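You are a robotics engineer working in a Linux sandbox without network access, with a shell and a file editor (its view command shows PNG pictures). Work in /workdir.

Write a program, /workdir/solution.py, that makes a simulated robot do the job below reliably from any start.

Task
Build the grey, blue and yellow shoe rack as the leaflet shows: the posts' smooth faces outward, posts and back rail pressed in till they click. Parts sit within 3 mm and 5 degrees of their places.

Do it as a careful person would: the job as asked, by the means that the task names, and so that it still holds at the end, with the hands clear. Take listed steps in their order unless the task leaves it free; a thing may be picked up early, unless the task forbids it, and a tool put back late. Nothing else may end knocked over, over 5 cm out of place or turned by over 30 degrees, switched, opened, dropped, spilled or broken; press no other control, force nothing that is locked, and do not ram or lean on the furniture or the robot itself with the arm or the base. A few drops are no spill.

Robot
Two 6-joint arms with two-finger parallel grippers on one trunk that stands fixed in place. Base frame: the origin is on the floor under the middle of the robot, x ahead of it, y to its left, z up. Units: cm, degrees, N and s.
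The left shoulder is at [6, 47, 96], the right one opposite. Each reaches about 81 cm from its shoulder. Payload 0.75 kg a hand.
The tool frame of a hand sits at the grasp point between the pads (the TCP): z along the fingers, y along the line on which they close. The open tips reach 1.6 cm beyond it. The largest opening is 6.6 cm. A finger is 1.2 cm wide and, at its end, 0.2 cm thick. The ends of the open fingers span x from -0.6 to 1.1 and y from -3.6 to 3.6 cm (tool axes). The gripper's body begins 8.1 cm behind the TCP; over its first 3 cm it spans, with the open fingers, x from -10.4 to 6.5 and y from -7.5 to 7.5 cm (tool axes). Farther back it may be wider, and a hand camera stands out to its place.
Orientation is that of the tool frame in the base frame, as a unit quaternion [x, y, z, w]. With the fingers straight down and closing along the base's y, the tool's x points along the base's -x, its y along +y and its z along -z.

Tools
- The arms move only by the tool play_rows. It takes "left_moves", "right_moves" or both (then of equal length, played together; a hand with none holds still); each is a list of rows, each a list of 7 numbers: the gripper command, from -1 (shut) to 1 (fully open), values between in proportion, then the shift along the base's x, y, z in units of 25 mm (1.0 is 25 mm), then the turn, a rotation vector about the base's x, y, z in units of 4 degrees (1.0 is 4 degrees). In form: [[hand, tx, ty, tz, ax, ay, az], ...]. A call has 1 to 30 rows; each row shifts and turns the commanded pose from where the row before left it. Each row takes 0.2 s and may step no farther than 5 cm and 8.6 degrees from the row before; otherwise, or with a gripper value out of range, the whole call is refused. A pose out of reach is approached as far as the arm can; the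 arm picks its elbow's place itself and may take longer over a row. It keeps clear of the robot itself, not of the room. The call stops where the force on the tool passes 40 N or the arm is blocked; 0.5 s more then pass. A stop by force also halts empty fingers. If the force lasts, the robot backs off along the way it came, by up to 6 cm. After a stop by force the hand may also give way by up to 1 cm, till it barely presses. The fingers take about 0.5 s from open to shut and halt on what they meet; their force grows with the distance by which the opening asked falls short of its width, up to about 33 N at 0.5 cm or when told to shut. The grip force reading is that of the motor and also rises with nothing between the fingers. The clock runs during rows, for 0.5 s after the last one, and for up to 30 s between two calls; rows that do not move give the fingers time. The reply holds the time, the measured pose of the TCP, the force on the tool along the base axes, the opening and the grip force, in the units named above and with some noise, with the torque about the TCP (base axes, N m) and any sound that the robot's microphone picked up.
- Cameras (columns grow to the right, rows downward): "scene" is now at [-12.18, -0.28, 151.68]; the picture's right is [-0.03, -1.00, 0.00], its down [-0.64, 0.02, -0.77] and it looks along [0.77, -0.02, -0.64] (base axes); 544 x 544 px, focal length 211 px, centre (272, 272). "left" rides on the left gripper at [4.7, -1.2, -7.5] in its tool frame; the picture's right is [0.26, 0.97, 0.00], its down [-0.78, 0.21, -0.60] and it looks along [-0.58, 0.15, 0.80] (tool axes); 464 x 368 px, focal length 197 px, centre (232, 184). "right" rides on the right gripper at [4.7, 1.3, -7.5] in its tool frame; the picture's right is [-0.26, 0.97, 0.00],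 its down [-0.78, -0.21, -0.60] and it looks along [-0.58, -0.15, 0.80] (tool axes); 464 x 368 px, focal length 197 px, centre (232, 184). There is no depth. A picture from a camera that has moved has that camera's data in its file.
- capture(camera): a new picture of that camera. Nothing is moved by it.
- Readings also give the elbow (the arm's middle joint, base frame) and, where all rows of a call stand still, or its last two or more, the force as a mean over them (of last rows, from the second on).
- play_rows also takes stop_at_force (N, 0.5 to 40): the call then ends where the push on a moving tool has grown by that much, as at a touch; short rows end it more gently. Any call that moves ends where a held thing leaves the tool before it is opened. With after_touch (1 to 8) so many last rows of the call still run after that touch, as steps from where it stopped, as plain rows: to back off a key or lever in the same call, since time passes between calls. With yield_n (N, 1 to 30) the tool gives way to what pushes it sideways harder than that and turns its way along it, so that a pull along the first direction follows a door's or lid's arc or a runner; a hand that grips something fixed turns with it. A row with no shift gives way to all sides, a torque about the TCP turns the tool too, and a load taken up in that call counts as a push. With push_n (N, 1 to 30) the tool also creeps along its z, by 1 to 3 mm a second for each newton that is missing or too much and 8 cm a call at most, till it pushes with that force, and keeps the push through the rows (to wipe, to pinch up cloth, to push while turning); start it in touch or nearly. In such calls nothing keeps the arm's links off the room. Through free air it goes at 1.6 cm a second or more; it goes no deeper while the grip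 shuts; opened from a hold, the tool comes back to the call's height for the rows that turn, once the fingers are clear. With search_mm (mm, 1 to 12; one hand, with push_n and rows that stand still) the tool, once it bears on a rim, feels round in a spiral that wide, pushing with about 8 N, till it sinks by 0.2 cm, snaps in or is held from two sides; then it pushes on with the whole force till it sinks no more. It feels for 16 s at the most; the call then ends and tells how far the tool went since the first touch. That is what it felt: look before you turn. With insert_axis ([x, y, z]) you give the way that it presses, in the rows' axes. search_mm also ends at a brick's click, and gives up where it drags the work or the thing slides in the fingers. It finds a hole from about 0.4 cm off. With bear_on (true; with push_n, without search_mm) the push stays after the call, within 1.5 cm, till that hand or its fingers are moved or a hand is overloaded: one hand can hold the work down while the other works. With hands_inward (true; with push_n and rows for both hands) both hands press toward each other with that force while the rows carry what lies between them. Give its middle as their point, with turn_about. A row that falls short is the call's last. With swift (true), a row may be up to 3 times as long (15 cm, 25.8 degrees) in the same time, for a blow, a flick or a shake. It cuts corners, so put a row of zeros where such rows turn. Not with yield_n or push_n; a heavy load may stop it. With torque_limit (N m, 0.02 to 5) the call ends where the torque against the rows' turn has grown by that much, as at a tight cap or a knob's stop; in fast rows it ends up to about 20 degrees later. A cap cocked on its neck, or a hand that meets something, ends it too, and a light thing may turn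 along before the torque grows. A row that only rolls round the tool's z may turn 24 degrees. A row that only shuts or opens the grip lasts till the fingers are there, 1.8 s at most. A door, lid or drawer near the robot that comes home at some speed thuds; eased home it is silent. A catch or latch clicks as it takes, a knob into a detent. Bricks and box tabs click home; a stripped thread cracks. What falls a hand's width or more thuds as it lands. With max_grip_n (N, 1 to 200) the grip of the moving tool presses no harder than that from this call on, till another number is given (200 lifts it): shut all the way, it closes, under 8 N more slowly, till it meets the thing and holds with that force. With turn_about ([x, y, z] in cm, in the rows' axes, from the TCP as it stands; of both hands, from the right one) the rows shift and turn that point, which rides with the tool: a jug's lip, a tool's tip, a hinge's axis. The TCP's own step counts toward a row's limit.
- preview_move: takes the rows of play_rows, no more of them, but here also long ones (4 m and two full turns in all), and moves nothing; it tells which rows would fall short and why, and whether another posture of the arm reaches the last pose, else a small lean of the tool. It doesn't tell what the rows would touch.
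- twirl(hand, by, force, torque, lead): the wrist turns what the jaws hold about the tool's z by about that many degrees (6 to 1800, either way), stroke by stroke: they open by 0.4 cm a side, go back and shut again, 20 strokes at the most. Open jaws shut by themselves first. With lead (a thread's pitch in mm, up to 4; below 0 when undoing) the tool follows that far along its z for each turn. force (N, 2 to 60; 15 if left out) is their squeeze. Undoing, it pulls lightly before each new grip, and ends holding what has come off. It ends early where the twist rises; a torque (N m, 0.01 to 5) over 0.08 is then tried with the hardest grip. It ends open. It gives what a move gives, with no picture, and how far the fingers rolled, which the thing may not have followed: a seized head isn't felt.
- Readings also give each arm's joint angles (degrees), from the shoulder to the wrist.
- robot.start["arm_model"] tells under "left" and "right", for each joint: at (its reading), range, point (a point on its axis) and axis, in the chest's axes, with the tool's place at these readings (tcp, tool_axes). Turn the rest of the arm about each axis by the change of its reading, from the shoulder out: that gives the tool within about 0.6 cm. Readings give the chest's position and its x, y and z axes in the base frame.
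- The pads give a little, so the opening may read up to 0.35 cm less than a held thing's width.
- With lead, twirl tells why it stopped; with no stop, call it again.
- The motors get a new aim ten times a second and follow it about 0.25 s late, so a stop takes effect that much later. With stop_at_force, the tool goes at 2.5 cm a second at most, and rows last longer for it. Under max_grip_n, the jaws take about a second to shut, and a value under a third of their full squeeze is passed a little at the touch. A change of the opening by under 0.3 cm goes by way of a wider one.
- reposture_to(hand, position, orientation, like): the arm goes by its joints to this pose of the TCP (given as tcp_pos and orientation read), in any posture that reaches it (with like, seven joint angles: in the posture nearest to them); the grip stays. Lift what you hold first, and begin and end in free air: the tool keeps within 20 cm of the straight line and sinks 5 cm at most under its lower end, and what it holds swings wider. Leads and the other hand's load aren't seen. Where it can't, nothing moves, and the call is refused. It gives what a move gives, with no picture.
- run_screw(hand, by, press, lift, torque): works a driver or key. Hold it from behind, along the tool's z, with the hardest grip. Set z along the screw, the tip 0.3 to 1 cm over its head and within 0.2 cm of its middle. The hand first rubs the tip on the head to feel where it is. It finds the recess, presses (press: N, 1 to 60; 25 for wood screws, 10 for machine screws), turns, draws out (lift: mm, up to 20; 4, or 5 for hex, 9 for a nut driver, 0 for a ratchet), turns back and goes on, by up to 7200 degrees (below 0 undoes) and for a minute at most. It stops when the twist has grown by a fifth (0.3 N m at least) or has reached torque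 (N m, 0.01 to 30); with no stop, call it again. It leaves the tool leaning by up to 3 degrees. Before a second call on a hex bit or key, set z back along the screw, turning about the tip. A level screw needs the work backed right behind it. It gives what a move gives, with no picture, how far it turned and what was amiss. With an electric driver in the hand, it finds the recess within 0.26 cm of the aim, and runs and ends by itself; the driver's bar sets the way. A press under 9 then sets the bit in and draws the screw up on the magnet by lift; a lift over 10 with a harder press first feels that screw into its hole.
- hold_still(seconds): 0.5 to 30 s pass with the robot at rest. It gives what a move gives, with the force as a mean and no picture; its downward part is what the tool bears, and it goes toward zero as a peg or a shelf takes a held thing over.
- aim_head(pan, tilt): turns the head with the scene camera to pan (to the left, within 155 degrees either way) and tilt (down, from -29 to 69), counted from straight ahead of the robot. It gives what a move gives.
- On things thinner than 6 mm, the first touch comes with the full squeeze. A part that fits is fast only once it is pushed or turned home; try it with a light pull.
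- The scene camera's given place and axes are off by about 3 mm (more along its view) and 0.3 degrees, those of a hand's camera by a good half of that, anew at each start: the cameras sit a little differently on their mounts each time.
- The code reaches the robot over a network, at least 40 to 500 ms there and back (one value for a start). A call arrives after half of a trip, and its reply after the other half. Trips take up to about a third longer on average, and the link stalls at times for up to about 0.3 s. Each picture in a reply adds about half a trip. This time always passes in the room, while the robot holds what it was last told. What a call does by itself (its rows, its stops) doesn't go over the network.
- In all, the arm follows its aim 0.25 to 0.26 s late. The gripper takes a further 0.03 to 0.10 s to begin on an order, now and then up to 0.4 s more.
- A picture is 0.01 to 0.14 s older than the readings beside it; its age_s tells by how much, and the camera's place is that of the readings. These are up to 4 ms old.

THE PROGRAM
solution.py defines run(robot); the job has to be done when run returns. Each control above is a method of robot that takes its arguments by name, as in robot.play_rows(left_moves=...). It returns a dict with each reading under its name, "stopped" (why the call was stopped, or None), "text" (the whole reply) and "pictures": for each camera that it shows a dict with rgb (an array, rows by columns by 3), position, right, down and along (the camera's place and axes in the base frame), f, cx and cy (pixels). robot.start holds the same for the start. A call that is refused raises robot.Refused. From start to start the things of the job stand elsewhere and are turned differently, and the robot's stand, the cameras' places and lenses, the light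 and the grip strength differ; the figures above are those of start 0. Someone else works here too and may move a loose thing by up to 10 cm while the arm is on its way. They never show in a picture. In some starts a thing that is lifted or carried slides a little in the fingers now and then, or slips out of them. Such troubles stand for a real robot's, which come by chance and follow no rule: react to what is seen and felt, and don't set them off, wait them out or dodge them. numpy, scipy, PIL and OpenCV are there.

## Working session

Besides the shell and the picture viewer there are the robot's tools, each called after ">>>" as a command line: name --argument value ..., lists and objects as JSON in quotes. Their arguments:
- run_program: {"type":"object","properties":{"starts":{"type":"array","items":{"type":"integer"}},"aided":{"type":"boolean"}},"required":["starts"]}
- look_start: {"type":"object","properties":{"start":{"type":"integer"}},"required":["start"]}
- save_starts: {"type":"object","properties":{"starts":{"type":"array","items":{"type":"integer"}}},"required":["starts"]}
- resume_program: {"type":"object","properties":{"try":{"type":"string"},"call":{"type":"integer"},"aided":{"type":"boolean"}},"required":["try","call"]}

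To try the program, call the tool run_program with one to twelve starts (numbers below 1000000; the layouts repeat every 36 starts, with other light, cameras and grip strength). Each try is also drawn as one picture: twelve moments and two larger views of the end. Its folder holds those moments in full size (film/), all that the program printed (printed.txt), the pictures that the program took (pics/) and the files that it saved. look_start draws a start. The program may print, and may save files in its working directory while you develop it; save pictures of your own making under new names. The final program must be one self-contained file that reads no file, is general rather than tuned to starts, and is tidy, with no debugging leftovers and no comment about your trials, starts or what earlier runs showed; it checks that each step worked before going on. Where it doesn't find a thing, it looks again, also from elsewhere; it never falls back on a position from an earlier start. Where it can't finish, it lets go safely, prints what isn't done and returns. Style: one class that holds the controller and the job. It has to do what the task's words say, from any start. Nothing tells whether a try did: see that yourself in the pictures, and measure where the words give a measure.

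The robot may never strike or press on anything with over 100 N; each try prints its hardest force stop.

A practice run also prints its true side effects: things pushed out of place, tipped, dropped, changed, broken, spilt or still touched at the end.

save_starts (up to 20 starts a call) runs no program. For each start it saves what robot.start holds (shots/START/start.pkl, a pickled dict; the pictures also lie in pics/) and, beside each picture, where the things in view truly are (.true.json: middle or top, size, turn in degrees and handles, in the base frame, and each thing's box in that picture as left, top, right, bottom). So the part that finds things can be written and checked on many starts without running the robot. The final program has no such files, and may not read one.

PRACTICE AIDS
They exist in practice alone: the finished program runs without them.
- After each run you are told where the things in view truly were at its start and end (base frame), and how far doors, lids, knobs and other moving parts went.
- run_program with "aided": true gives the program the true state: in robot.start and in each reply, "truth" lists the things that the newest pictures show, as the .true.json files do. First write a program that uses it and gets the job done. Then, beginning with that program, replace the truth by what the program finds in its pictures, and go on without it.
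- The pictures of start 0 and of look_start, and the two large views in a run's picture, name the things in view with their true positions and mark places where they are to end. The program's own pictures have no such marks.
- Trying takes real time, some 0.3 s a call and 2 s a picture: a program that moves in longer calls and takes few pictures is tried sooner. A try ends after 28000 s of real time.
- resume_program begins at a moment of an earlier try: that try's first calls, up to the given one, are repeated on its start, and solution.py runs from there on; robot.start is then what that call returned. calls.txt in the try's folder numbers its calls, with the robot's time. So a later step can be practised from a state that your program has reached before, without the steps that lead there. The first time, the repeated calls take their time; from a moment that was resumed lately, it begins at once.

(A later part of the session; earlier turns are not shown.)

```bash
cd /workdir; cat src/f_plan.py src/g_hands.py
```

```text
    # ------------------------------------------------------------ choosing grips and places

    def tool_costs(self, hand, thing, poses, tools, widths, give=0.0):
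        """What each tool pose against a part costs if that rests at the first pose and is held at the others;
        inf where it won't do. The margins are less by give."""
        tools = np.array(poses) @ tools[:, None]
        q = joints_for(hand, np.concatenate([tools, *[backed(tools[:, :1], back) for back in (1.2, 2.6, BACK)]], 1))
        loose, cost = slack(q).min(1) + 4 * give, np.full(len(tools), np.inf)
        solid = self.obstacles([thing.name, *SIDES])
        for width in np.unique(widths[loose > 1]):
            some = np.flatnonzero((loose > 1) & (widths == width))
            spheres = closing_spheres(hand, width)
            # The fingertips may come close to things; the rest of the hand needs more room.
            depth = -spheres[:, 2]
            margin = 0.25 * ramp(depth, -1, 1) + (0.55 + give / 2) * ramp(depth, 2, 8) - give
            spheres = spheres + np.outer(margin, (0, 0, 0, 1))
            room = room_for(hand, q[some].reshape(-1, 6), spheres, solid, 1.5).reshape(len(some), -1).min(1)
            tightness = 0.8 * (1 - ramp(room, 0, 1.2)) + 1.2 * (1 - ramp(loose[some], 1, 14))
            cost[some] = np.where(room > 0.05, tightness, np.inf)
        return cost

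    def pick_costs(self, hand, thing, daring, T):
        """For each grip, what it costs to take a part that rests at T with it, and the best tool pose for that."""
        grips, picks = grips_of(thing.kind), picks_of(thing.kind, daring > 0)
        # The fingertips may touch what the part lies on.
        poses = [frame(0.4 * EZ) @ T, frame(3 * EZ) @ T]
        each = picks.cost + self.tool_costs(hand, thing, poses, picks.T, picks.width, 0.35 * max(daring - 1, 0))
        cost, tools = np.full(len(grips.width), np.inf), grips.T.copy()
        for k in np.argsort(-each):
            cost[picks.grip[k]], tools[picks.grip[k]] = each[k], picks.T[k]
        return grips.hold + cost + thing.blame, tools

    def can_pick(self, thing, daring, T):
        return any(np.isfinite(self.pick_costs(hand, thing, daring, T)[0]).any() for hand in SIDES)

    def meeting(self, thing, tools, widths):
        """A pose in the air at which both hands can hold a part, by the given tool poses against it."""
        count, board = 1500, self.board.T[:3, 3]
        ways = {hand: tool[:3, 2] for hand, tool in tools.items()}
        across = unit(apply(tools['left'], -HAND * EZ) - apply(tools['right'], -HAND * EZ))
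        onward = unit(np.cross(across, np.cross(ways['right'] + ways['left'] + 1e-3, across)))
        turns = spin(1, self.rng.uniform(-180, 180, count) * (1 if ways['left'] @ ways['right'] < -0.6 else 0.35) + 40)
        turns = Rotation.from_rotvec(self.rng.normal(size=(count, 3)) * 18, degrees=True).as_matrix() @ turns
        places = self.rng.uniform((board[0] - 10, -12, 86), (board[0] + 12, 12, 124), (count, 3))
        poses = frame(places, turns @ np.array([onward, across, np.cross(onward, across)])) @ frame(-thing.middle)
        q = {hand: joints_for(hand, np.stack([poses @ tool, backed(poses @ tool, BACK)], 1))
             for hand, tool in tools.items()}
        loose = np.minimum(slack(q['left']), slack(q['right'])).min(1)
        score = np.minimum(loose, 22) - 0.25 * places[:, 2] - 0.3 * np.abs(places[:, 0] - board[0])
        if thing.kind == 'shelf':
            score -= 25 * (1 - np.abs(poses[:, 2, 2]))
        best = np.flatnonzero(loose > 6)
        best = best[np.argsort(-score[best])[:200]]
        solid, part = self.obstacles([thing.name, *SIDES]), beads(thing.solid, 1.2)
        for some in (best[:30], best[30:]):
            if len(some):
                room = [room_for(hand, q[hand][some, k], hand_spheres(hand, opening_for(widths[hand])), solid)
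                        for hand in SIDES for k in (0, 1)]
                clear = np.min([*room, clearance(apply(poses[some], part[:, :3]), part[:, 3], solid)], 0) > 3
                if clear.any():
                    return poses[some[clear.argmax()]]
        return None

    def chain_of_grips(self, thing, goals, daring):
        """The cheapest chain of grips, from hand to hand, that brings a part to one of the goals (lists of poses)."""
        grips, hands = grips_of(thing.kind), list(SIDES)
        n, press = len(grips.width), grips.press + thing.blame
        cost = np.zeros((2 * n + 2, 2 * n + 2))
        source, sink, tools = 2 * n, 2 * n + 1, np.concatenate([grips.T, grips.T])
        passing = lambda room: np.where(room > 0.6, 3 + grips.hold + 1.5 * (1 - ramp(room, 0.6, 2)), 0)
        cost[:n, n:source] = cost[n:source, :n] = passing(grips.apart)
        first = tools.copy()
        for k, hand in enumerate(hands):
            own, others = slice(k * n, k * n + n), slice(n - k * n, 2 * n - k * n)
            if self.arms[hand].held is thing:
                held = k * n + thing.grip
                tools[held] = first[held] = inv(thing.T)
                cost[source, held] = 1
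                cost[held, others] = passing(room_beside(grips, tools[held], grips.width[thing.grip]))
            elif not self.holder(thing):
                cost[source, own], first[own] = self.pick_costs(hand, thing, daring, self.pose(thing))
            placing = [press + self.tool_costs(hand, thing, goal, tools[own], grips.width) for goal in goals]
            cost[own, sink] = 1 + (np.min(placing, 0) if goals else 0)
            if self.arms[hand].held is thing and goals:
                cost[held, sink] = 1 + press[thing.grip] + self.goal_costs(thing, goals).min()
        cost[~np.isfinite(cost)] = 0
        cost[source] += cost[source] > 0
        meetings = {}
        for _ in range(40):
            lengths, before = dijkstra(cost, indices=source, return_predecessors=True)
            if not np.isfinite(lengths[sink]):
                break
            chain = [before[sink]]
            while before[chain[0]] != source:
                chain.insert(0, before[chain[0]])
            for a, b in zip(chain, chain[1:]):
                if (a, b) not in meetings:
                    meetings[a, b] = self.meeting(thing, {hands[k // n]: tools[k] for k in (a, b)},
                                                  {hands[k // n]: grips.width[k % n] for k in (a, b)})
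                if meetings[a, b] is None:
                    cost[a, b] = cost[b, a] = 0
                    break
            else:
                poses = [self.pose(thing)] + [meetings[pair] for pair in zip(chain, chain[1:])]
                steps = [Rec(hand=hands[k // n], grip=k % n, tool=(first if k == chain[0] else tools)[k], T=T)
                         for k, T in zip(chain, poses)]
                return Rec(cost=lengths[sink] + 3 * daring, steps=steps)
        return None

    def plan_grips(self, thing, goals, most=3):
        """A chain of grips, with as little daring in the pick as will do; None if there is none."""
        for daring in range(1 if self.holder(thing) else most + 1):
            plan = self.chain_of_grips(thing, goals, daring)
            if plan:
                return plan
        return None

    def goal_costs(self, part, goals):
        """What each goal costs with the grip in which a part is held."""
        tool, width = inv(part.T)[None], grips_of(part.kind).width[[part.grip]]
        return np.concatenate([self.tool_costs(self.holder(part), part, goal, tool, width, 0.4) for goal in goals])

    def viewpoint(self, hand, points, skip, near, avoid=None, keep_off=(), steep=0.55):
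        """A clear tool pose from which the hand's camera sees the points well."""
        count, arm, at = 5000, self.arms[hand], points.mean(0)
        if not arm.held:
            self.shape_hand(hand, 6.6)
        way = unit(self.rng.normal(size=(count, 3)) * (1, 1, 0.7) + unit(at - shoulder(hand)) * (1, 1, 0)
                   - 2 * steep ** 2 * EZ)
        down = unit(np.cross(way, np.cross(self.rng.normal(size=(count, 3)) - 0.7 * EZ, way)))
        R = np.stack([down, np.cross(way, down), way], -1) @ spin(1, self.rng.uniform(6, 30, count))
        distance = near + 28 * self.rng.uniform(size=count) ** 2.5
        eyes = at - way * distance[:, None]
        tools = frame(eyes - R @ self.eyes[hand].T[:3, 3], R)
        q = joints_for(hand, tools)
        score = -distance / near - norm(q - arm.q) / 400 - 6 * steep * np.maximum(np.abs(way[:, 2] + steep) - 0.15, 0)
        if avoid is not None:
            score -= 3 * (way @ avoid) ** 2
        best, eye = np.flatnonzero(slack(q) > 5), self.eyes[hand]
        uv = pixels(eye.lens, apply(inv(tools[best] @ eye.T), points))
        shown = lookup(clear_of_fingers(eye.lens, eye.T, arm.width), uv) * inside(eye.lens, uv, 12)
        score[best] += 3 * shown.mean(-1)
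        best = best[np.argsort(-score[best])]
        solid = joined([self.obstacles([hand, arm.held and arm.held.name]), *keep_off])
        screens, choice = joined(self.solids([hand, *skip]).values()), None
        for first in range(0, len(best), 60):
            if choice and choice[0] > score[best[first]] - 0.3:
                break
            some = best[first:first + 60]
            for k in some[room_for(hand, q[some], self.riders(hand), solid) > 2.8][:20]:
                merit = score[k] - 3 * shadowed(eyes[k], points, screens).mean()
                if choice is None or merit > choice[0]:
                    choice = merit, tools[k]
        if choice is None:
            raise Trouble(f'no viewpoint for the {hand} camera')
        return choice[1]

    # ------------------------------------------------------------ taking and passing

    def landmarks(self, view, but):
        """The few resting things that show best."""
        ranked = []
        for thing in self.things.values():
            if thing.known and thing not in but and not self.holder(thing) and thing.kind != 'board':
                points = apply(self.pose(thing), thing.shape.V[::max(len(thing.shape.V) // 25, 1)])
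                size = {'shelf': 4, 'rail': 1.5}.get(thing.kind, 1) / norm(self.centre(thing) - view.T[:3, 3])
                ranked.append((size * in_sight(view, points, [thing.name]).mean(), thing))
        return [thing for merit, thing in sorted(ranked, key=lambda pair: -pair[0])[:3] if merit > 0.005]

    def take_bearings(self, view, marks):
        """Fix the camera's pose by landmarks. If none is where it was, they may have slid, or the board with them."""
        sights = self.sight(view, marks) if marks else []
        if sum(s.count for s in sights) > 60 and all(s.support < 0.5 or s.count < 30 for s in sights):
            self.log('bearings', *[s.body.name for s in sights])
            self.unsettle(self.board, 3)
            for mark in marks:
                self.unsettle(mark, 0.7)
            sights = self.sight(view, [*marks, self.board])
        for s in sights:
            s.body.suspect |= bool(s.count > 60 and s.support < 0.3)

    def look(self, camera, *things):
        """Take a picture and find things in it, one after the other. Gives a list of sights for each: its own and,
        for a part of the rack, those of other parts that were fitted with it."""
        view, rack = self.snap(camera), self.rack()
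        apart = [*things, *(rack if set(things) & set(rack) else [])]
        self.take_bearings(view, self.landmarks(view, apart))
        mates = self.landmarks(view, [*things, *self.loose_parts()])
        return [self.sight(view, [thing, *(mates if thing in rack else [])]) for thing in things]

    def confirm(self, camera, *things):
        """Look at things. Of one that isn't as expected allow that it has moved; if that doesn't help, it is lost."""
        for amount in (2.5, 5, 0):
            odd = [sights[0].body for sights in self.look(camera, *things) if sum(s.count for s in sights) >= 30
                   and sum(s.count * (s.support - 0.55 + 0.12 * sights[0].body.misses + 0.05 * (len(sights) > 1))
                           for s in sights) < 0]
            if not odd:
                return
            if amount:
                self.unsettle(odd[0], amount)
        thing = odd[0]
        thing.misses += 1
        if self.holder(thing):
            thing.known = False
            raise Trouble(f'the {thing.name} has shifted in the fingers')
        self.lose(self.base if thing.fitted else thing, 'has been moved')

    def watch(self, hand, things, points, keep_off=()):
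        """Look at things from a new side, with a hand that sees the points and keeps off some solids."""
        before = unit(points.mean(0) - self.pose(self.eyes[hand])[:3, 3])
        for avoid in (before, None, None):
            try:
                self.travel(hand, self.viewpoint(hand, points, [thing.name for thing in things], 17, avoid, keep_off))
                break
            except Trouble:
                if not all(thing.known for thing in things):
                    raise
        self.confirm(hand, *things)

    def unsettle(self, thing, amount):
        """Allow that a thing has slid and swung: in the fingers, with the rack on the board, or where it lies."""
        if self.holder(thing):
            T = thing.parent.T
            turn = np.linalg.solve(lever(self.pose(thing), thing.middle, T[:3, 3]), lever(T, np.zeros(3), T[:3, 3]))
            self.loosen(thing, amount ** 2 * turn @ spread((0.12, 0.05, 0.12), (1.5, 3.0, 2.0)) @ turn.T)
            if thing.kind == 'side post' and thing.width < 1.3:
                self.flatten(thing)
        elif thing in self.rack():
            self.loosen(self.base, amount ** 2 * spread((0.5, 0.5, 0), (0, 0, 1.5)))
        elif thing is self.board:
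            self.loosen(thing, amount ** 2 * spread((0.25, 0.25, 0), (0, 0, 0.3)))
        else:
            self.loosen(thing, amount ** 2 * spread((0.25, 0.25, 0.08), 2), np.eye(3))

    def flatten(self, post):
        """Tell the filter that a flat post has no twist between the pads; pictures show its twist poorly."""
        k = post.slot.stop - 1
        gain = self.cov[k] / (self.cov[k, k] + 0.25 ** 2)
        self.nudge(gain * np.degrees(np.arctan(post.T[1, 1] / post.T[1, 0])))
        self.cov -= np.outer(gain, self.cov[k])

    def park(self, hand):
        home = frame((26, -40 * SIDES[hand], 116), DOWNWARD)
        if norm(gap(self.arms[hand].T, home)[0]) > 3:
            self.travel(hand, home)

    def shape_hand(self, hand, width):
        """Open or shut an empty hand; first take it away, if the fingers would meet something."""
        arm = self.arms[hand]
        if abs(3.3 * (arm.grip + 1) - width) > 0.05:
            spheres = np.vstack([hand_spheres(hand, round(w, 1)) for w in np.linspace(arm.width, width, 5)])
            if room_for(hand, arm.q[None], spheres[spheres[:, 2] > -8], self.obstacles([hand]))[0] < 0.2:
                self.park(hand)
            self.set_grip(hand, width)

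    def reach_for(self, thing, step):
        """Bring an open hand before its grip on a part and look. Tells whether the part is where it was thought."""
        self.shape_hand(step.hand, opening_for(grips_of(thing.kind).width[step.grip]))
        before = self.pose(thing) @ step.tool
        try:
            self.travel(step.hand, backed(before, BACK))
        except Trouble:
            self.blame(thing, step.grip, 0.5)
            raise
        self.confirm(step.hand, thing)
        shift, turn = gap(before, self.pose(thing) @ step.tool)
        return norm(shift) < 1 and norm(turn) < 8

    def blame(self, thing, grip, weight):
        """Make a grip that has failed, either way up, less likely to be chosen again."""
        tools = grips_of(thing.kind).T
        thing.blame = thing.blame + 2.5 * weight * np.all(np.isclose(tools[:, :3, 2:], tools[grip, :3, 2:]), (1, 2))

    def take(self, thing, step):
        """Close the hand on a part that lies, stands or is held by the other hand."""
        hand, arm, giver, grips = step.hand, self.arms[step.hand], self.holder(thing), grips_of(thing.kind)
        aim, tool, width = self.pose(thing) @ step.tool, grips.T[step.grip], grips.width[step.grip]
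        self.settle(hand, backed(aim, BACK - 0.5), 0.2, 2)
        stopped = self.slide(hand, aim, stop_at_force=15)
        if not stopped:
            self.settle(hand, aim, tries=2 if gap(arm.T, aim)[0] @ aim[:3, 2] < 0.3 else 1)
        if gap(arm.T, aim)[0] @ aim[:3, 2] < 0.8:
            self.set_grip(hand, 0)
        if arm.grip > -1 or arm.width < 0.25 or abs(arm.width - width) > 0.75:
            self.let_go(hand, width)
            self.unsettle(thing, 3)
            self.unsettle(self.board, 2)
            self.blame(thing, step.grip, 1)
            raise Trouble(f'the {hand} hand has missed the {thing.name}')
        held = inv(arm.T) @ self.pose(thing)
        if not giver:
            self.unsettle(self.board, 0.3)
            for neighbour in self.loose_parts():
                if neighbour is not thing and self.overlap(thing, neighbour, [0], 0.6):
                    self.unsettle(neighbour, 3)
                    neighbour.suspect = True
        # The pads centre the part and lay it flat between them; along them it stays as it was.
        shift, turn = gap(np.eye(4), held @ tool)
        self.put(thing, arm, frame(shift * (1, 0, 1), rot(turn * (0, 1, 0))) @ inv(tool), np.zeros((6, 6)))
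        arm.held, thing.grip, thing.width = thing, step.grip, arm.width
        self.unsettle(thing, 1 + norm(turn * (1, 0, 1)) / 25)
        if giver:
            self.let_go(giver)

    def hold_at(self, part, T):
        """A held part has turned out to sit at T against the tool."""
        arm, grips = part.parent, grips_of(part.kind)
        self.put(part, arm, T, spread(0.3, 2))
        off = T @ grips.T
        askew = 3 * (1 - off[:, 2, 2]) + 9 * (1 - off[:, 1, 1])
        part.grip, part.face = np.argmin(norm(off[:, :3, 3]) + askew + np.abs(grips.width - arm.width)), 0.0

    def let_go(self, hand, width=0.0):
        """Open the hand and draw it back, as far as the arm can."""
        arm = self.arms[hand]
        arm.held = None
        if arm.grip == -1:
            self.set_grip(hand, opening_for(max(arm.width, width)))
        ways = [moved(backed(arm.T, back), rise * EZ) for back, rise in ((BACK, 0), (3, 0), (2, 0), (1, 1))]
        self.slide(hand, next((T for T in ways if slack(joints_for(hand, T)) > -2), ways[-1]))

    def lift(self, hand, height):
        T = moved(self.arms[hand].T, height * EZ)
        self.slide(hand, T, 1.0)
        self.settle(hand, T, 0.8, 2)

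    def overlap(self, thing, neighbour, rises, margin=0.0):
        """How much of a thing would come within a margin of another, if it were raised by these heights."""
        spheres = beads(carried(self.pose(thing), thing.solid))
        points = spheres[:, None, :3] + np.outer(rises, EZ)
        return np.sum(clearance(points, spheres[:, 3:], carried(self.pose(neighbour), neighbour.solid)) < margin)

    def lying_on(self, thing):
        """The loose parts that would be lifted along with a resting one."""
        rises = (1, 2, 3)
        resting = [part for part in self.loose_parts() if not self.holder(part)]
        return [part for part in resting if part is not thing and not self.holder(thing)
                and self.overlap(thing, part, rises, -0.1) > 2 * self.overlap(part, thing, rises, -0.1) + 2]

    def fetch(self, thing, goals):
        """Get a part into the hand, and the grip, that can take it to one of the goals."""
        for part in self.lying_on(thing):
            if self.can_pick(part, 3, self.pose(part)):
                self.set_aside(part)
        for turn in range(9):
            plan, holder = self.plan_grips(thing, goals), self.holder(thing)
            if not plan and (holder or self.can_pick(thing, 3, self.pose(thing))):
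                raise Trouble(f'no grip takes the {thing.name} to its place')
            if not plan:
                self.coax(thing)
            elif not holder:
                step = plan.steps[0]
                self.park(other(step.hand))
                if self.reach_for(thing, step) or turn >= 3:
                    self.take(thing, step)
                    self.lift(step.hand, 6.5 if thing.kind == 'shelf' else 3.5)
                    self.look(step.hand, thing)
                else:
                    self.unsettle(thing, 2)
                    self.watch(step.hand, [thing], apply(self.pose(thing), thing.shape.V[::9]))
            elif len(plan.steps) > 1:
                step = plan.steps[1]
                self.park(step.hand)
                self.travel(holder, step.T @ inv(thing.T))
                self.reach_for(thing, step)
                self.take(thing, step)
            else:
                return holder
        raise Trouble(f'the {thing.name} does not come to sit right in the hand')
```

```bash
cd /workdir; cat src/h_fit.py src/i_survey.py
```

```text
    # ------------------------------------------------------------ fitting parts

    def watch_held(self, part, below, points, final):
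        """With the free hand look at a held part and the shelf below it; keep off its way to the final pose."""
        arm = part.parent
        keep_off = [whole_arm(arm.name, T, arm.width, 1.2) for T in (arm.T, final @ inv(part.T))]
        self.watch(other(arm.name), [below, part], points, keep_off)

    def push(self, hand, T, force, step):
        """Go toward a pose while pressing down. Tells whether a click was heard."""
        self.slide(hand, T, step, push_n=force, insert_axis=[0, 0, -1])
        return 'snap' in (self.reply.get('heard') or '')

    def draw_in(self, part, place, entry):
        """Draw a leaning part over the shelf till a peg drops in, then right it and press. Tells whether it clicked."""
        arm, way, hole = part.parent, place[:3, :3] @ entry.way, apply(place, entry.tip + PEG * EZ)
        tip = lambda: apply(self.pose(part), entry.tip)
        landing = min(tip()[2], hole[2] + 0.1)
        for _ in range(5):
            rest = (hole + 0.8 * way - tip()) * (1, 1, 0)
            if self.push(arm.name, moved(arm.T, rest * min(1, 0.5 / norm(rest))), 3, 0.1):
                return True
            self.log('  stroke', place[:3, :3].T @ (tip() - hole))
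            if tip()[2] < landing - 0.3 or rest @ way < 0.35:
                break
        if tip()[2] > landing - 0.15:
            return False
        # If it doesn't click where the hand has got to, it has swung in the fingers: go back over the holes.
        for force, back in ((3, 0), (4, 1)):
            pivot = np.r_[tip()[:2], hole[2]]
            righted = moved(arm.T, 0.05 * way + back * (hole - pivot), gap(self.pose(part), place)[1], pivot)
            if self.push(arm.name, righted, force, 0.35 - 0.2 * back) or self.push(arm.name, arm.T, 2 * force, 1):
                return True
            self.log('  upright', place[:3, :3].T @ (tip() - hole))
            if not hole[2] - PEG - 0.3 < tip()[2] < hole[2] - 0.5:
                break
        return False

    def check_reach(self, part, poses):
        """Make sure that the hand can still give a part the poses, as it now sits in the fingers."""
        if slack(joints_for(self.holder(part), np.array(poses) @ inv(part.T))).min() < -2.5:
            self.blame(part, part.grip, 1)
            raise Trouble(f'the {part.name} does not reach its place in this grip')

    def check_face(self, post):
        """A side post's outline is the same both ways round; make sure that its ribs won't face outward."""
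        if post.face < -0.3:
            self.hold_at(post, post.T @ upright(-WALL, 0, 0, 180))
            raise Trouble(f'the {post.name} is the wrong way round')

    def press_in(self, part, below, site, entry):
        """Land a held part, leaning, just short of its holes and draw it in; try again till it clicks."""
        arm = part.parent
        hand, eye, bias = arm.name, other(arm.name), np.zeros(3)
        place = lambda: self.pose(below) @ site
        aim = lambda height: frame(-bias) @ place() @ leant(entry, height) @ inv(part.T)
        watch = lambda: self.watch_held(part, below, apply(place(), KINDS[part.kind].telling), place())
        self.park(eye)
        self.travel(hand, aim(2.0))
        self.unsettle(part, 0.7)
        watch()
        for attempt in range(6):
            self.check_reach(part, [place(), place() @ leant(entry, 0)])
            self.slide(hand, aim(0.9))
            if attempt % 3 == 0:
                watch()
            else:
                self.confirm(eye, below, part)
            self.check_face(part)
            self.settle(hand, aim(0.4), 0.15, 2, apply(part.T, entry.tip))
            self.slide(hand, aim(-0.15), 0.2)
            miss = (apply(self.pose(part), entry.tip) - apply(place() @ leant(entry, 0), entry.tip)) * (1, 1, 0)
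            self.log('landed', attempt, place()[:3, :3].T @ miss)
            bias = bias + 0.5 * miss
            if norm(miss) < 0.35:
                if self.draw_in(part, place(), entry):
                    return
                self.unsettle(below, 0.8)
                self.slide(hand, moved(arm.T, (place()[2, 3] + 0.9 - apply(self.pose(part), entry.tip)[2]) * EZ), 0.5)
                self.unsettle(part, 0.7)
                self.confirm(eye, below, part)
        self.blame(part, part.grip, 2)
        raise Trouble(f'the {part.name} does not go in')

    def goals_at(self, part, place):
        """The poses that a hand must be able to give a part, for each way of fitting it at a place."""
        if part.kind == 'shelf':
            return [[place, frame(3 * EZ) @ place]]
        return [[place, place @ leant(entry, 0.5)] for entry in KINDS[part.kind].entries]

    def placing_cost(self, part, place):
        """What the best grip for fitting a part at a place costs."""
        grips = grips_of(part.kind)
        return min((grips.press + self.tool_costs(hand, part, goal, grips.T, grips.width)).min()
                   for hand in SIDES for goal in self.goals_at(part, place))

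    def bring_in_reach(self, part, below, site):
        """Slide the rack a little, if no good grip could fit a part at a site where it stands."""
        if self.placing_cost(part, self.pose(below) @ site) < 5:
            return
        kept, now, costs = self.base.T, self.pose(self.base), {}
        spheres = beads(self.base.solid)
        around = joined(self.solids([*SIDES, *(thing.name for thing in self.rack())]).values())
        for x, y in product((-3, -1.5, 0, 1.5, 3), repeat=2):
            self.base.T = inv(self.board.T) @ moved(now, (x, y, 0))
            room = clearance(apply(self.pose(self.base), spheres[:, :3])[None] + 0.5 * EZ, spheres[:, 3], around)[0]
            if (x or y) and room > 0.1 and self.base.T[0, 3] > -5.5:
                costs[x, y, 0] = self.placing_cost(part, self.pose(below) @ site) + 0.2 * np.hypot(x, y)
        self.base.T = kept
        shifts = [np.array(shift) for shift in sorted(costs, key=costs.get) if costs[shift] < 6]
        if shifts:
            self.drag(self.base, apply(self.pose(below), [(0, 0, 0), (0, 4, 0), (4, 0, 0), (-4, 0, 0)]), shifts, 8)

    def clear_rack(self):
        """With empty hands, look again at loose parts that may have moved, and take off the rack any lying on it."""
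        for part in self.loose_parts():
            if not any(arm.held for arm in self.arms.values()):
                hand = min(SIDES, key=lambda hand: norm(shoulder(hand) - self.centre(part)))
                if part.suspect:
                    part.suspect = False
                    self.park(other(hand))
                    self.watch(hand, [part], apply(self.pose(part), part.shape.V[::9]))
                if self.overlap(part, self.top_shelf(), (-0.5, -1.5)) > 2:
                    self.set_aside(part)

    def mount(self, parts, sites, below):
        """Click one of some like parts in at one of the free sites of a shelf: whichever is in hand, or easiest."""
        self.clear_rack()
        parts = [part for part in parts if self.holder(part)] or [part for part in parts if not part.fitted]
        parts = [part for part in parts if not self.lying_on(part)] or parts
        sites = [site for site in sites if not any(thing.parent is below and norm(gap(thing.T, site)[0]) < 2
                                                   for thing in self.rack())]
        for most in (0, 3):
            choices = [(self.plan_grips(part, self.goals_at(part, self.pose(below) @ site), most=most), part, site)
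                       for part in parts for site in sites]
            choices = [choice for choice in choices if choice[0]]
            if choices:
                break
        _, part, site = min(choices, key=lambda choice: choice[0].cost, default=(None, parts[0], sites[0]))
        self.bring_in_reach(part, below, site)
        goals = self.goals_at(part, self.pose(below) @ site)
        hand = self.fetch(part, goals)
        self.press_in(part, below, site, KINDS[part.kind].entries[self.goal_costs(part, goals).argmin()])
        self.put(part, below, site, spread((0.05, 0.05, 0.02), (0.1, 0.1, 0.2 if part.kind == 'rail' else 1)))
        part.fitted = True
        self.let_go(hand)
        self.unsettle(below, 1)
        self.confirm(other(hand), below)

    def lay_shelf(self, shelf, below):
        """Rest a shelf on the posts' tabs and circle it about till it drops over them. If one side stays up,
        that side goes down first in the next attempt."""
        place = lambda x, y, z: self.pose(below) @ frame((x, y, POST + THICK + z))
        tabs = np.array([(11.4, 11.9, 0), (-11.4, 11.9, 0), (12.1, -5.5, 0), (-12.1, -5.5, 0)])
        misfit = lambda: apply(inv(place(0, 0, 0)) @ self.pose(shelf), tabs) - tabs
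        seated = lambda: np.all(np.abs(misfit()) < (0.5, 0.5, 0.45))
        self.clear_rack()
        self.bring_in_reach(shelf, below, frame((0, 0, POST + THICK)))
        hand = self.fetch(shelf, self.goals_at(shelf, place(0, 0, 0)))
        eye, lean = other(hand), np.zeros(3)
        watch = lambda: self.watch_held(shelf, below, apply(place(0, 0, -1), tabs), place(0, 0, 0))

        def aim(x, y, z, share=1):
            return place(x, y, z + 0.2 * share * norm(lean)) @ frame(rotation=rot(share * lean)) @ inv(shelf.T)

        self.park(eye)
        self.travel(hand, aim(0, 0, 4))
        self.unsettle(shelf, 1)
        watch()
        for attempt in range(6):
            self.check_reach(shelf, [place(0, 0, 0), place(0, 0, 1.3)])
            self.settle(hand, aim(0, 0, 2.3), 0.15, 2, shelf.T[:3, 3])
            self.unsettle(shelf, 0.3)
            watch()
            self.settle(hand, aim(0, 0, 1.8), 0.15, 2, shelf.T[:3, 3])
            self.slide(hand, aim(0, 0, 1.2), 0.2)
            steps = np.linspace(0, np.pi, 28)[1:]
            for shares in ([np.ones(27), np.linspace(1, 0, 27)] if lean.any() else [np.zeros(27)]):
                spiral = [aim(r * np.cos(6 * a), r * np.sin(6 * a), 0, share)
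                          for a, r, share in zip(steps, 0.55 * np.sqrt(np.abs(np.sin(steps))), shares)]
                rise = self.arms[hand].T[2, 3] - aim(0, 0, 0, shares[0])[2, 3]
                path = joints_for(hand, frame(min(rise, 1.2) * EZ) @ spiral)
                self.follow(hand, path, push_n=2, insert_axis=[0, 0, -1])
            self.unsettle(shelf, 0.6)
            self.unsettle(below, 0.4)
            self.confirm(eye, below, shelf)
            self.log('spiral', lean, misfit()[:, 2], (inv(place(0, 0, 0)) @ self.pose(shelf))[:2, 3])
            if seated():
                break
            high = tabs[misfit()[:, 2].argmax()] + (0, (0, -12, 12)[attempt % 3], 0)
            lean = 2.2 * np.cross(EZ, unit(high)) * (misfit()[:, 2].min() < 0.8)
            self.lift(hand, 2.6 - misfit()[:, 2].min())
        else:
            raise Trouble(f'the {shelf.name} does not drop over the tabs')
        self.attach(shelf, below)
        self.let_go(hand)
        self.loosen(shelf, spread(0.2, 0.7))
        self.unsettle(below, 0.5)
        self.look(eye, below, shelf)
        self.log('released', misfit()[:, 2], (inv(place(0, 0, 0)) @ self.pose(shelf))[:2, 3])
        if not seated():
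            raise Trouble(f'the {shelf.name} has not stayed in its place')
        self.put(shelf, below, frame((0, 0, POST + THICK)), spread((0.08, 0.08, 0.03), (0.1, 0.1, 0.3)))
        shelf.fitted = True

    # ------------------------------------------------------------ the first look round

    def fit(self, views, thing, T, cov):
        """Fit a thing to several pictures at once, near a pose. Gives the pose, and how well it explains them."""
        pivot = apply(T, thing.middle)
        sights = [Rec(view=view, body=thing, T=T, expected=T, pivot=pivot) for view in views]
        levers = [lever(frame(view.T[:3, 3]), np.zeros(3), pivot) for view in views]
        own = [H @ view.doubt @ H.T + spread(0.08, 0.15) for H, view in zip(levers, views)]
        cov = np.kron(np.ones((len(views), len(views))), cov) + block_diag(*own)
        search(sights, cov, self.rng)
        refine(sights, cov)
        counts = np.array([s.count for s in sights])
        total = max(counts.sum(), 20)
        return Rec(T=sights[counts.argmax()].T, support=counts @ [s.support for s in sights] / total, sights=sights,
                   painted=sum(s.painted for s in sights) / total, holes=sum(s.holes for s in sights))

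    def anchor(self, view):
        """Tie the newest picture to the board, so that it can be used later on."""
        self.cast_screens(view)
        view.on_board, view.doubt = inv(self.board.T) @ view.T, self.doubt(view.eye, self.board, view.T[:3, 3])
        return view

    def renew(self, views):
        """Bring earlier pictures in line with what is known now."""
        for view in views:
            view.T = self.board.T @ view.on_board
            view.screens.update(self.solids(SIDES))

    def learn_grey(self, view, T):
        """Take the camera's idea of grey from the top of the grey shelf at pose T."""
        points = apply(T, [(x, y, 0) for x in range(-7, 8) for y in range(-7, 8)])
        points = points[in_sight(view, points, ['grey shelf'])]
        if len(points) > 40:
            view.eye.grey = np.median(lookup(view.rgb, pixels(view, apply(inv(view.T), points))), 0).astype(np.float32)
            view.eye.taught = True
            paint(view, view.eye.grey)

    def find_board(self, view):
        """The board is found by the two shelves that stand at its ends."""
        blue, yellow = (biggest_patch(view, colour, TABLE + 14, (20, -80), (85, 80)) for colour in ('blue', 'yellow'))
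        yaw = np.degrees(np.arctan2(yellow[0] - blue[0], blue[1] - yellow[1]))
        middle = upright(*(blue + yellow)[:2] / 2, TABLE + 0.9, yaw) @ frame((4, 0, 0))
        self.put(self.board, None, middle, spread((2.5, 2.5, 0.05), (0.05, 0.05, 3)))
        standing = [self.board, self.things['blue shelf'], self.things['yellow shelf']]
        if min(s.support for s in self.sight(view, standing)) < 0.55:
            raise Trouble('the board is not to be seen')
        for thing in standing:
            thing.known = True

    def find_base(self, view):
        """Find the grey shelf, or the rack by its top shelf, on the board in a picture of the head."""
        shelf, centre, bare = self.top_shelf(), self.board.T[:2, 3], not self.base.fitted
        last, on_base = self.pose(shelf), inv(self.pose(self.base)) @ self.pose(shelf)
        middle = biggest_patch(self.anchor(view), shelf.colour, self.board.T[2, 3] + THICK + on_base[2, 3],
                               centre - (19, 22), centre + (19, 22))
        if bare:
            self.learn_grey(view, frame(middle))
        view.screens = {name: solid for name, solid in view.screens.items() if self.things.get(name) not in self.rack()}
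        poses = [upright(*middle, yaw)
                 for yaw in (range(0, 180, 15) if bare else yaw_of(last) + np.arange(-30, 31, 15))]
        cov = spread((1.5, 1.5, 0.03), (0.03, 0.03, 7))
        best = max((self.fit([view], shelf, T, cov) for T in poses + [last] * (not bare)), key=lambda fit: fit.support)
        self.log('base', '%.2f' % best.support)
        if best.support < (0.55 if bare else 0.45):
            raise Trouble(f'the {shelf.name} is not to be seen')
        self.rest(self.base, best.T @ inv(on_base), spread((0.4, 0.4, 0.05), (0.05, 0.05, 1.5)))
        if bare:
            self.orient_base([view])

    def orient_base(self, views):
        """Tell the grey shelf's back from its other sides by the holes."""
        self.renew(views)
        T, cov = self.pose(self.base), spread((0.3, 0.3, 0.05), (0.05, 0.05, 1))
        fits = [self.fit(views, self.base, T @ upright(0, 0, 0, yaw), cov) for yaw in (0, 90, 180, 270)]
        self.log('orient', *['%.2f/%.2f' % (fit.support, fit.holes[0] / max(fit.holes[1], 1)) for fit in fits])
        best = max(fits, key=lambda fit: fit.support + fit.holes[0] / max(fit.holes[1], 1))
        if best is not fits[0]:
            self.rest(self.base, best.T, cov)

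    def view_of(self, hand, spot, near=26.0, steep=0.8):
        """A hand's picture of the table round a spot, from a new side, with the camera's pose fixed by known things."""
        points = spot + np.array([(x, y, 0) for x in (-10, 0, 10) for y in (-10, 0, 10)]) * (near / 26) ** 2
        before = unit(spot - self.pose(self.eyes[hand])[:3, 3])
        self.travel(hand, self.viewpoint(hand, points, ['grey shelf', 'board'], near, 0.7 * before, steep=steep))
        view = self.snap(hand)
        if not view.eye.taught:
            self.learn_grey(view, self.pose(self.base))
        self.sight(view, self.landmarks(view, []) + [self.board])
        return self.anchor(view)

    def overview(self):
        """Move the arms out of the head's view and find the board and the grey shelf."""
        for hand, arm in self.arms.items():
            self.slide(hand, moved(arm.T, max(111 - arm.T[2, 3], 1) * EZ), 3)
        for hand in SIDES:
            self.park(hand)
        for pan, tilt in ((0, 50), (12, 42), (-12, 58)):
            self.take_in(self.robot.aim_head(pan=pan, tilt=tilt))
            try:
                view = self.snap('scene')
                self.find_board(view)
                self.find_base(view)
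                return view
            except Trouble as trouble:
                last = trouble
        raise last

    def survey(self):
        """Find every part: in its holder, or wherever it lies."""
        views = [self.overview()]
        self.unseen = TABLE + 17
        spots = {'left': ((-4, 4), (-4, 22), (-4, -10)), 'right': ((-4, -4), (-6, -26), (-6, -26), (18, -25), (0, -54))}
        for hand in SIDES:
            views += [self.view_of(hand, apply(self.board.T, (x, y, 2))) for x, y in spots[hand]]
            self.park(hand)
        self.orient_base(views)
        missing = lambda: [thing for thing in self.things.values() if not thing.known]
        for thing in missing() + missing():
            if not thing.known:
                self.renew(views)
                T = self.pose(thing)
                fit = self.fit(self.clearest(views, thing, T, 4), thing, T, spread(0.15, 1))
                thing.known = fit.support > 0.55
                self.log('holder', thing.name, '%.2f' % fit.support)
        for thing in sorted(missing(), key=lambda thing: thing.colour == 'grey'):
            self.find(thing, views)
        self.unseen = TABLE
        return views  # dev
```

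```bash
cd /workdir; cat src/j_find.py
```

```text
    # ------------------------------------------------------------ finding loose parts

    def top_shelf(self):
        return max((thing for thing in self.rack() if thing.kind == 'shelf'), key=lambda shelf: self.pose(shelf)[2, 3])

    def evidence(self, view, colour):
        """Per pixel, how much speaks for (to 1) or against (to -1) an unknown part of that colour."""
        kit = np.maximum.reduce([view.colours[name] for name in ('grey', 'blue', 'yellow')])
        value = 1.3 * view.colours[colour] + 0.7 * kit - 1
        (alike, unlike), shelf = np.zeros((2, *value.shape), np.uint8), self.top_shelf()
        for thing in self.things.values():
            if thing.known:
                (alike if thing.colour == colour else unlike)[silhouette(view, thing.shape, self.pose(thing)) > 0] = 1
        value[cv2.dilate(alike, np.ones((5, 5))) > 0] = 0
        # Against its own colour, on the table or on a shelf, a part shows only by its shading.
        shade = cv2.GaussianBlur(view.image[..., 1], (0, 0), 1) + 0.02
        contrast = lambda level: cv2.dilate(ramp(np.abs(shade / level - 1), 0.04, 0.09), np.ones((3, 3)))
        odd = lambda level: 1.6 * contrast(level) * view.colours[colour] - 0.6
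        if colour == 'grey':
            level = cv2.medianBlur((240 * cv2.dilate(shade, np.ones((9, 9)))).astype(np.uint8), 41) / np.float32(240)
            bare = (cv2.dilate(alike, np.ones((5, 5))) == 0) & (cv2.erode(unlike, np.ones((3, 3))) == 0)
            value[bare] = np.minimum(value, odd(np.maximum(level - 0.04, shade)))[bare]
            value = np.minimum(value, 1 - cv2.dilate(view.colours['blue'], np.ones((5, 5))))
        if colour == shelf.colour:
            top = silhouette(view, mesh([block(-11.6, 11.6, -11.8, 11.8, -0.1, 0)]), self.pose(shelf))
            for thing in self.things.values():
                if thing.known and thing.colour == colour and thing is not shelf:
                    top &= 1 - cv2.dilate(silhouette(view, thing.shape, self.pose(thing)), np.ones((5, 5)))
            top = cv2.erode(top, np.ones((3, 3))) * view.free > 0
            if top.any():
                value[top] = odd(np.median(shade[top]))[top]
        return cv2.dilate(value, np.ones((2, 2) if view.eye.parent is None else (3, 3))) * view.free

    def unexplained(self, views, thing, shunned):
        """Lines above the table along which something of a thing's colour lies that isn't known, the surest first."""
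        self.renew(views)
        height = max(17, int(self.pose(self.top_shelf())[2, 3] - TABLE) + 6)
        grid = np.mgrid[-27:42, -84:48, 0:height].transpose(1, 2, 3, 0)
        points, volume = apply(self.board.T, grid.reshape(-1, 3)), np.full(grid.shape[:3], -0.5)
        values = []
        for view in views:
            X = apply(inv(view.T), points)
            uv = pixels(view, X).reshape(len(grid), -1, 2)
            value = lookup(self.evidence(view, thing.colour), uv) * inside(view, uv, 1)
            values.append(value.reshape(-1) * (X[:, 2] > 5))
        some = np.flatnonzero((sum(np.maximum(value, 0) for value in values) > 0.8) & (points[:, 0] > 22))
        if len(some):
            taken = joined([self.keep_out(), *shunned, *self.solids(SIDES).values()])
            some = some[clearance(points[some, None], 0, taken, 1) > -0.4]
        some = some[np.argsort(-sum(value[some] for value in values))[:4000]]
        if not len(some):
            return []
        values = np.array([value[some] * in_sight(view, points[some]) for view, value in zip(views, values)])
        volume.flat[some] = np.maximum((values + np.minimum(values, 0)).sum(0) / (np.abs(values).sum(0) + 1), -0.5)
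        volume, lines = gaussian_filter(volume, 0.5), []
        for slopes in ((0, 12), (30, 50), (72, 85)):
            middle, way, score = best_line(volume, KINDS[thing.kind].length, slopes, self.rng)
            across = unit(np.cross(way, np.cross(EZ + 0.01 * EX, way)))
            lines.append((score, self.board.T @ frame(grid[0, 0, 0] + middle,
                                                      np.column_stack([across, np.cross(way, across), way]))))
        lines.sort(key=lambda line: -line[0])
        self.log('lines', *['%.2f' % line[0] for line in lines])
        return [spine for score, spine in lines if score > max(0.25, 0.7 * lines[0][0])]

    def clearest(self, views, thing, T, count):
        """The views that show most of a thing at a pose."""
        points = apply(T, thing.shape.V[::7])
        merits = [in_sight(view, points, [thing.name]).mean() ** 2 / max(norm(view.T[:3, 3] - points.mean(0)), 22)
                  for view in views]
        return [views[k] for k in np.argsort(merits)[::-1][:count]]

    def turned_fits(self, views, thing, spines, flips=(0, 180), rolls=range(0, 360, 45)):
        """Fits of a long part that lies along the z axis of a spine, flipped and rolled by these angles. Best first."""
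        back, fits = inv(KINDS[thing.kind].spine), []
        views = self.clearest(views, thing, spines[0] @ back, 4)
        along = lambda T, cov: np.kron(np.eye(2), T[:3, :3]) @ cov @ np.kron(np.eye(2), T[:3, :3].T)
        for spine in spines:
            poses = [spine @ frame(rotation=rot((flip, 0, 0)) @ rot((0, 0, roll))) @ back for flip in flips
                     for roll in rolls]
            fits += [self.fit(views[:3], thing, T, along(spine, spread((1.0, 0.7, 1.0), (5, 6, 14)))) for T in poses]
        for count, size in ((8, 0.5), (6, 0.25)):
            fits, cov = sorted(fits, key=lambda fit: -fit.support)[:count], size ** 2 * spread(1, (7, 7, 20))
            fits = [self.fit(views, thing, fit.T, along(fit.T @ inv(back), cov)) for fit in fits]
        for fit in fits:
            ribs, weight = sum(ribs_agree(s.view, thing, s.T) for s in fit.sights) if thing.kind != 'rail' else (0, 0)
            fit.merit = fit.support + 0.1 * ribs / max(weight, 0.3) - 0.5 * (1 - ramp(fit.painted, 0.1, 0.5))
        distinct = []
        for fit in sorted(fits, key=lambda fit: -fit.merit):
            if all(norm(gap(fit.T, better.T)[1]) > 25 for better in distinct):
                distinct.append(fit)
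        return distinct

    def view_near(self, spot, near):
        """A picture of a spot by an empty hand, the nearer one if it can."""
        for hand in sorted(SIDES, key=lambda hand: norm(shoulder(hand) - spot)):
            if not self.arms[hand].held:
                try:
                    if abs(spot[1] - self.arms[other(hand)].T[1, 3]) < 30:
                        self.park(other(hand))
                    return [self.view_of(hand, spot, near)]
                except Trouble:
                    continue
        return []

    def find_shelf(self, shelf, views):
        """Find a loose shelf: near where it was, in its holder, or flat on the posts or the table."""
        last = self.pose(shelf)
        views += self.view_near(self.centre(shelf), 34) + self.view_near(self.centre(shelf), 34)
        poses = [last, self.board.T @ HOLDERS[shelf.name],
                 frame((0, 0, POST + THICK + 1)) @ self.pose(self.top_shelf())]
        with suppress(Trouble):
            middle = biggest_patch(views[0], shelf.colour, TABLE + 4, (20, -80), (85, 80))
            poses += [upright(*middle, yaw) @ frame(rotation=rot((flip, 0, 0))) for yaw in range(0, 360, 30)
                      for flip in (0, 180)]
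        self.renew(views)
        for size in (2.5, 1, 0.4):
            fits = sorted((self.fit(views, shelf, T, spread(size, 4 * size)) for T in poses),
                          key=lambda fit: -fit.support)
            poses = [fit.T for fit in fits[:4]]
        if fits[0].support < 0.55:
            raise Trouble(f'the {shelf.name} is not to be found')
        self.rest(shelf, fits[0].T, spread(0.3, 1.5))

    def find(self, thing, views):
        """Find a loose post or rail by its colour, and fit it to close pictures. Adds the pictures to the views."""
        last, shunned, tried = self.centre(thing), [], []
        grid = [apply(self.board.T, (x, y, 2)) for x in (-12, 4, 20) for y in (-54, -34, -16, 4, 26)]
        spots = [last, last] + sorted(grid, key=lambda spot: norm(spot - last))
        while spots and len(tried) < 10:
            spines = self.unexplained(views, thing, shunned) if len(views) > 1 else []
            if not spines:
                self.log('nothing', thing.name)
                views += self.view_near(spots.pop(0), 26)
                continue
            spot = spines[0][:3, 3]
            before = sum(norm(spot - earlier) < 5 for earlier in tried)
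            tried.append(spot)
            views += self.view_near(spot, 20) + self.view_near(spot, 20)
            spines = [spine for spine in self.unexplained(views, thing, shunned) if norm(spine[:3, 3] - spot) < 9]
            if not spines:
                self.log('vanished', thing.name, spot)
                continue
            best, *rivals = self.turned_fits(views, thing, spines)
            self.log('found', thing.name, apply(inv(self.board.T), spot), *['%.2f/%.2f/%.1f' % (f.support, f.merit, f.painted) for f in [best, *rivals[:2]]])
            unrivalled = all(best.merit - fit.merit > 0.07 - 0.035 * before for fit in rivals)
            if unrivalled and min(best.support, best.merit) > 0.66 - 0.04 * before:
                self.rest(thing, best.T, spread(0.25, 2.5))
                return
            if before >= 2:
                shunned.append(boxes((-3, 3, -3, 3, -8, 8), spines[0]))
        raise Trouble(f'the {thing.name} is not to be found')
```

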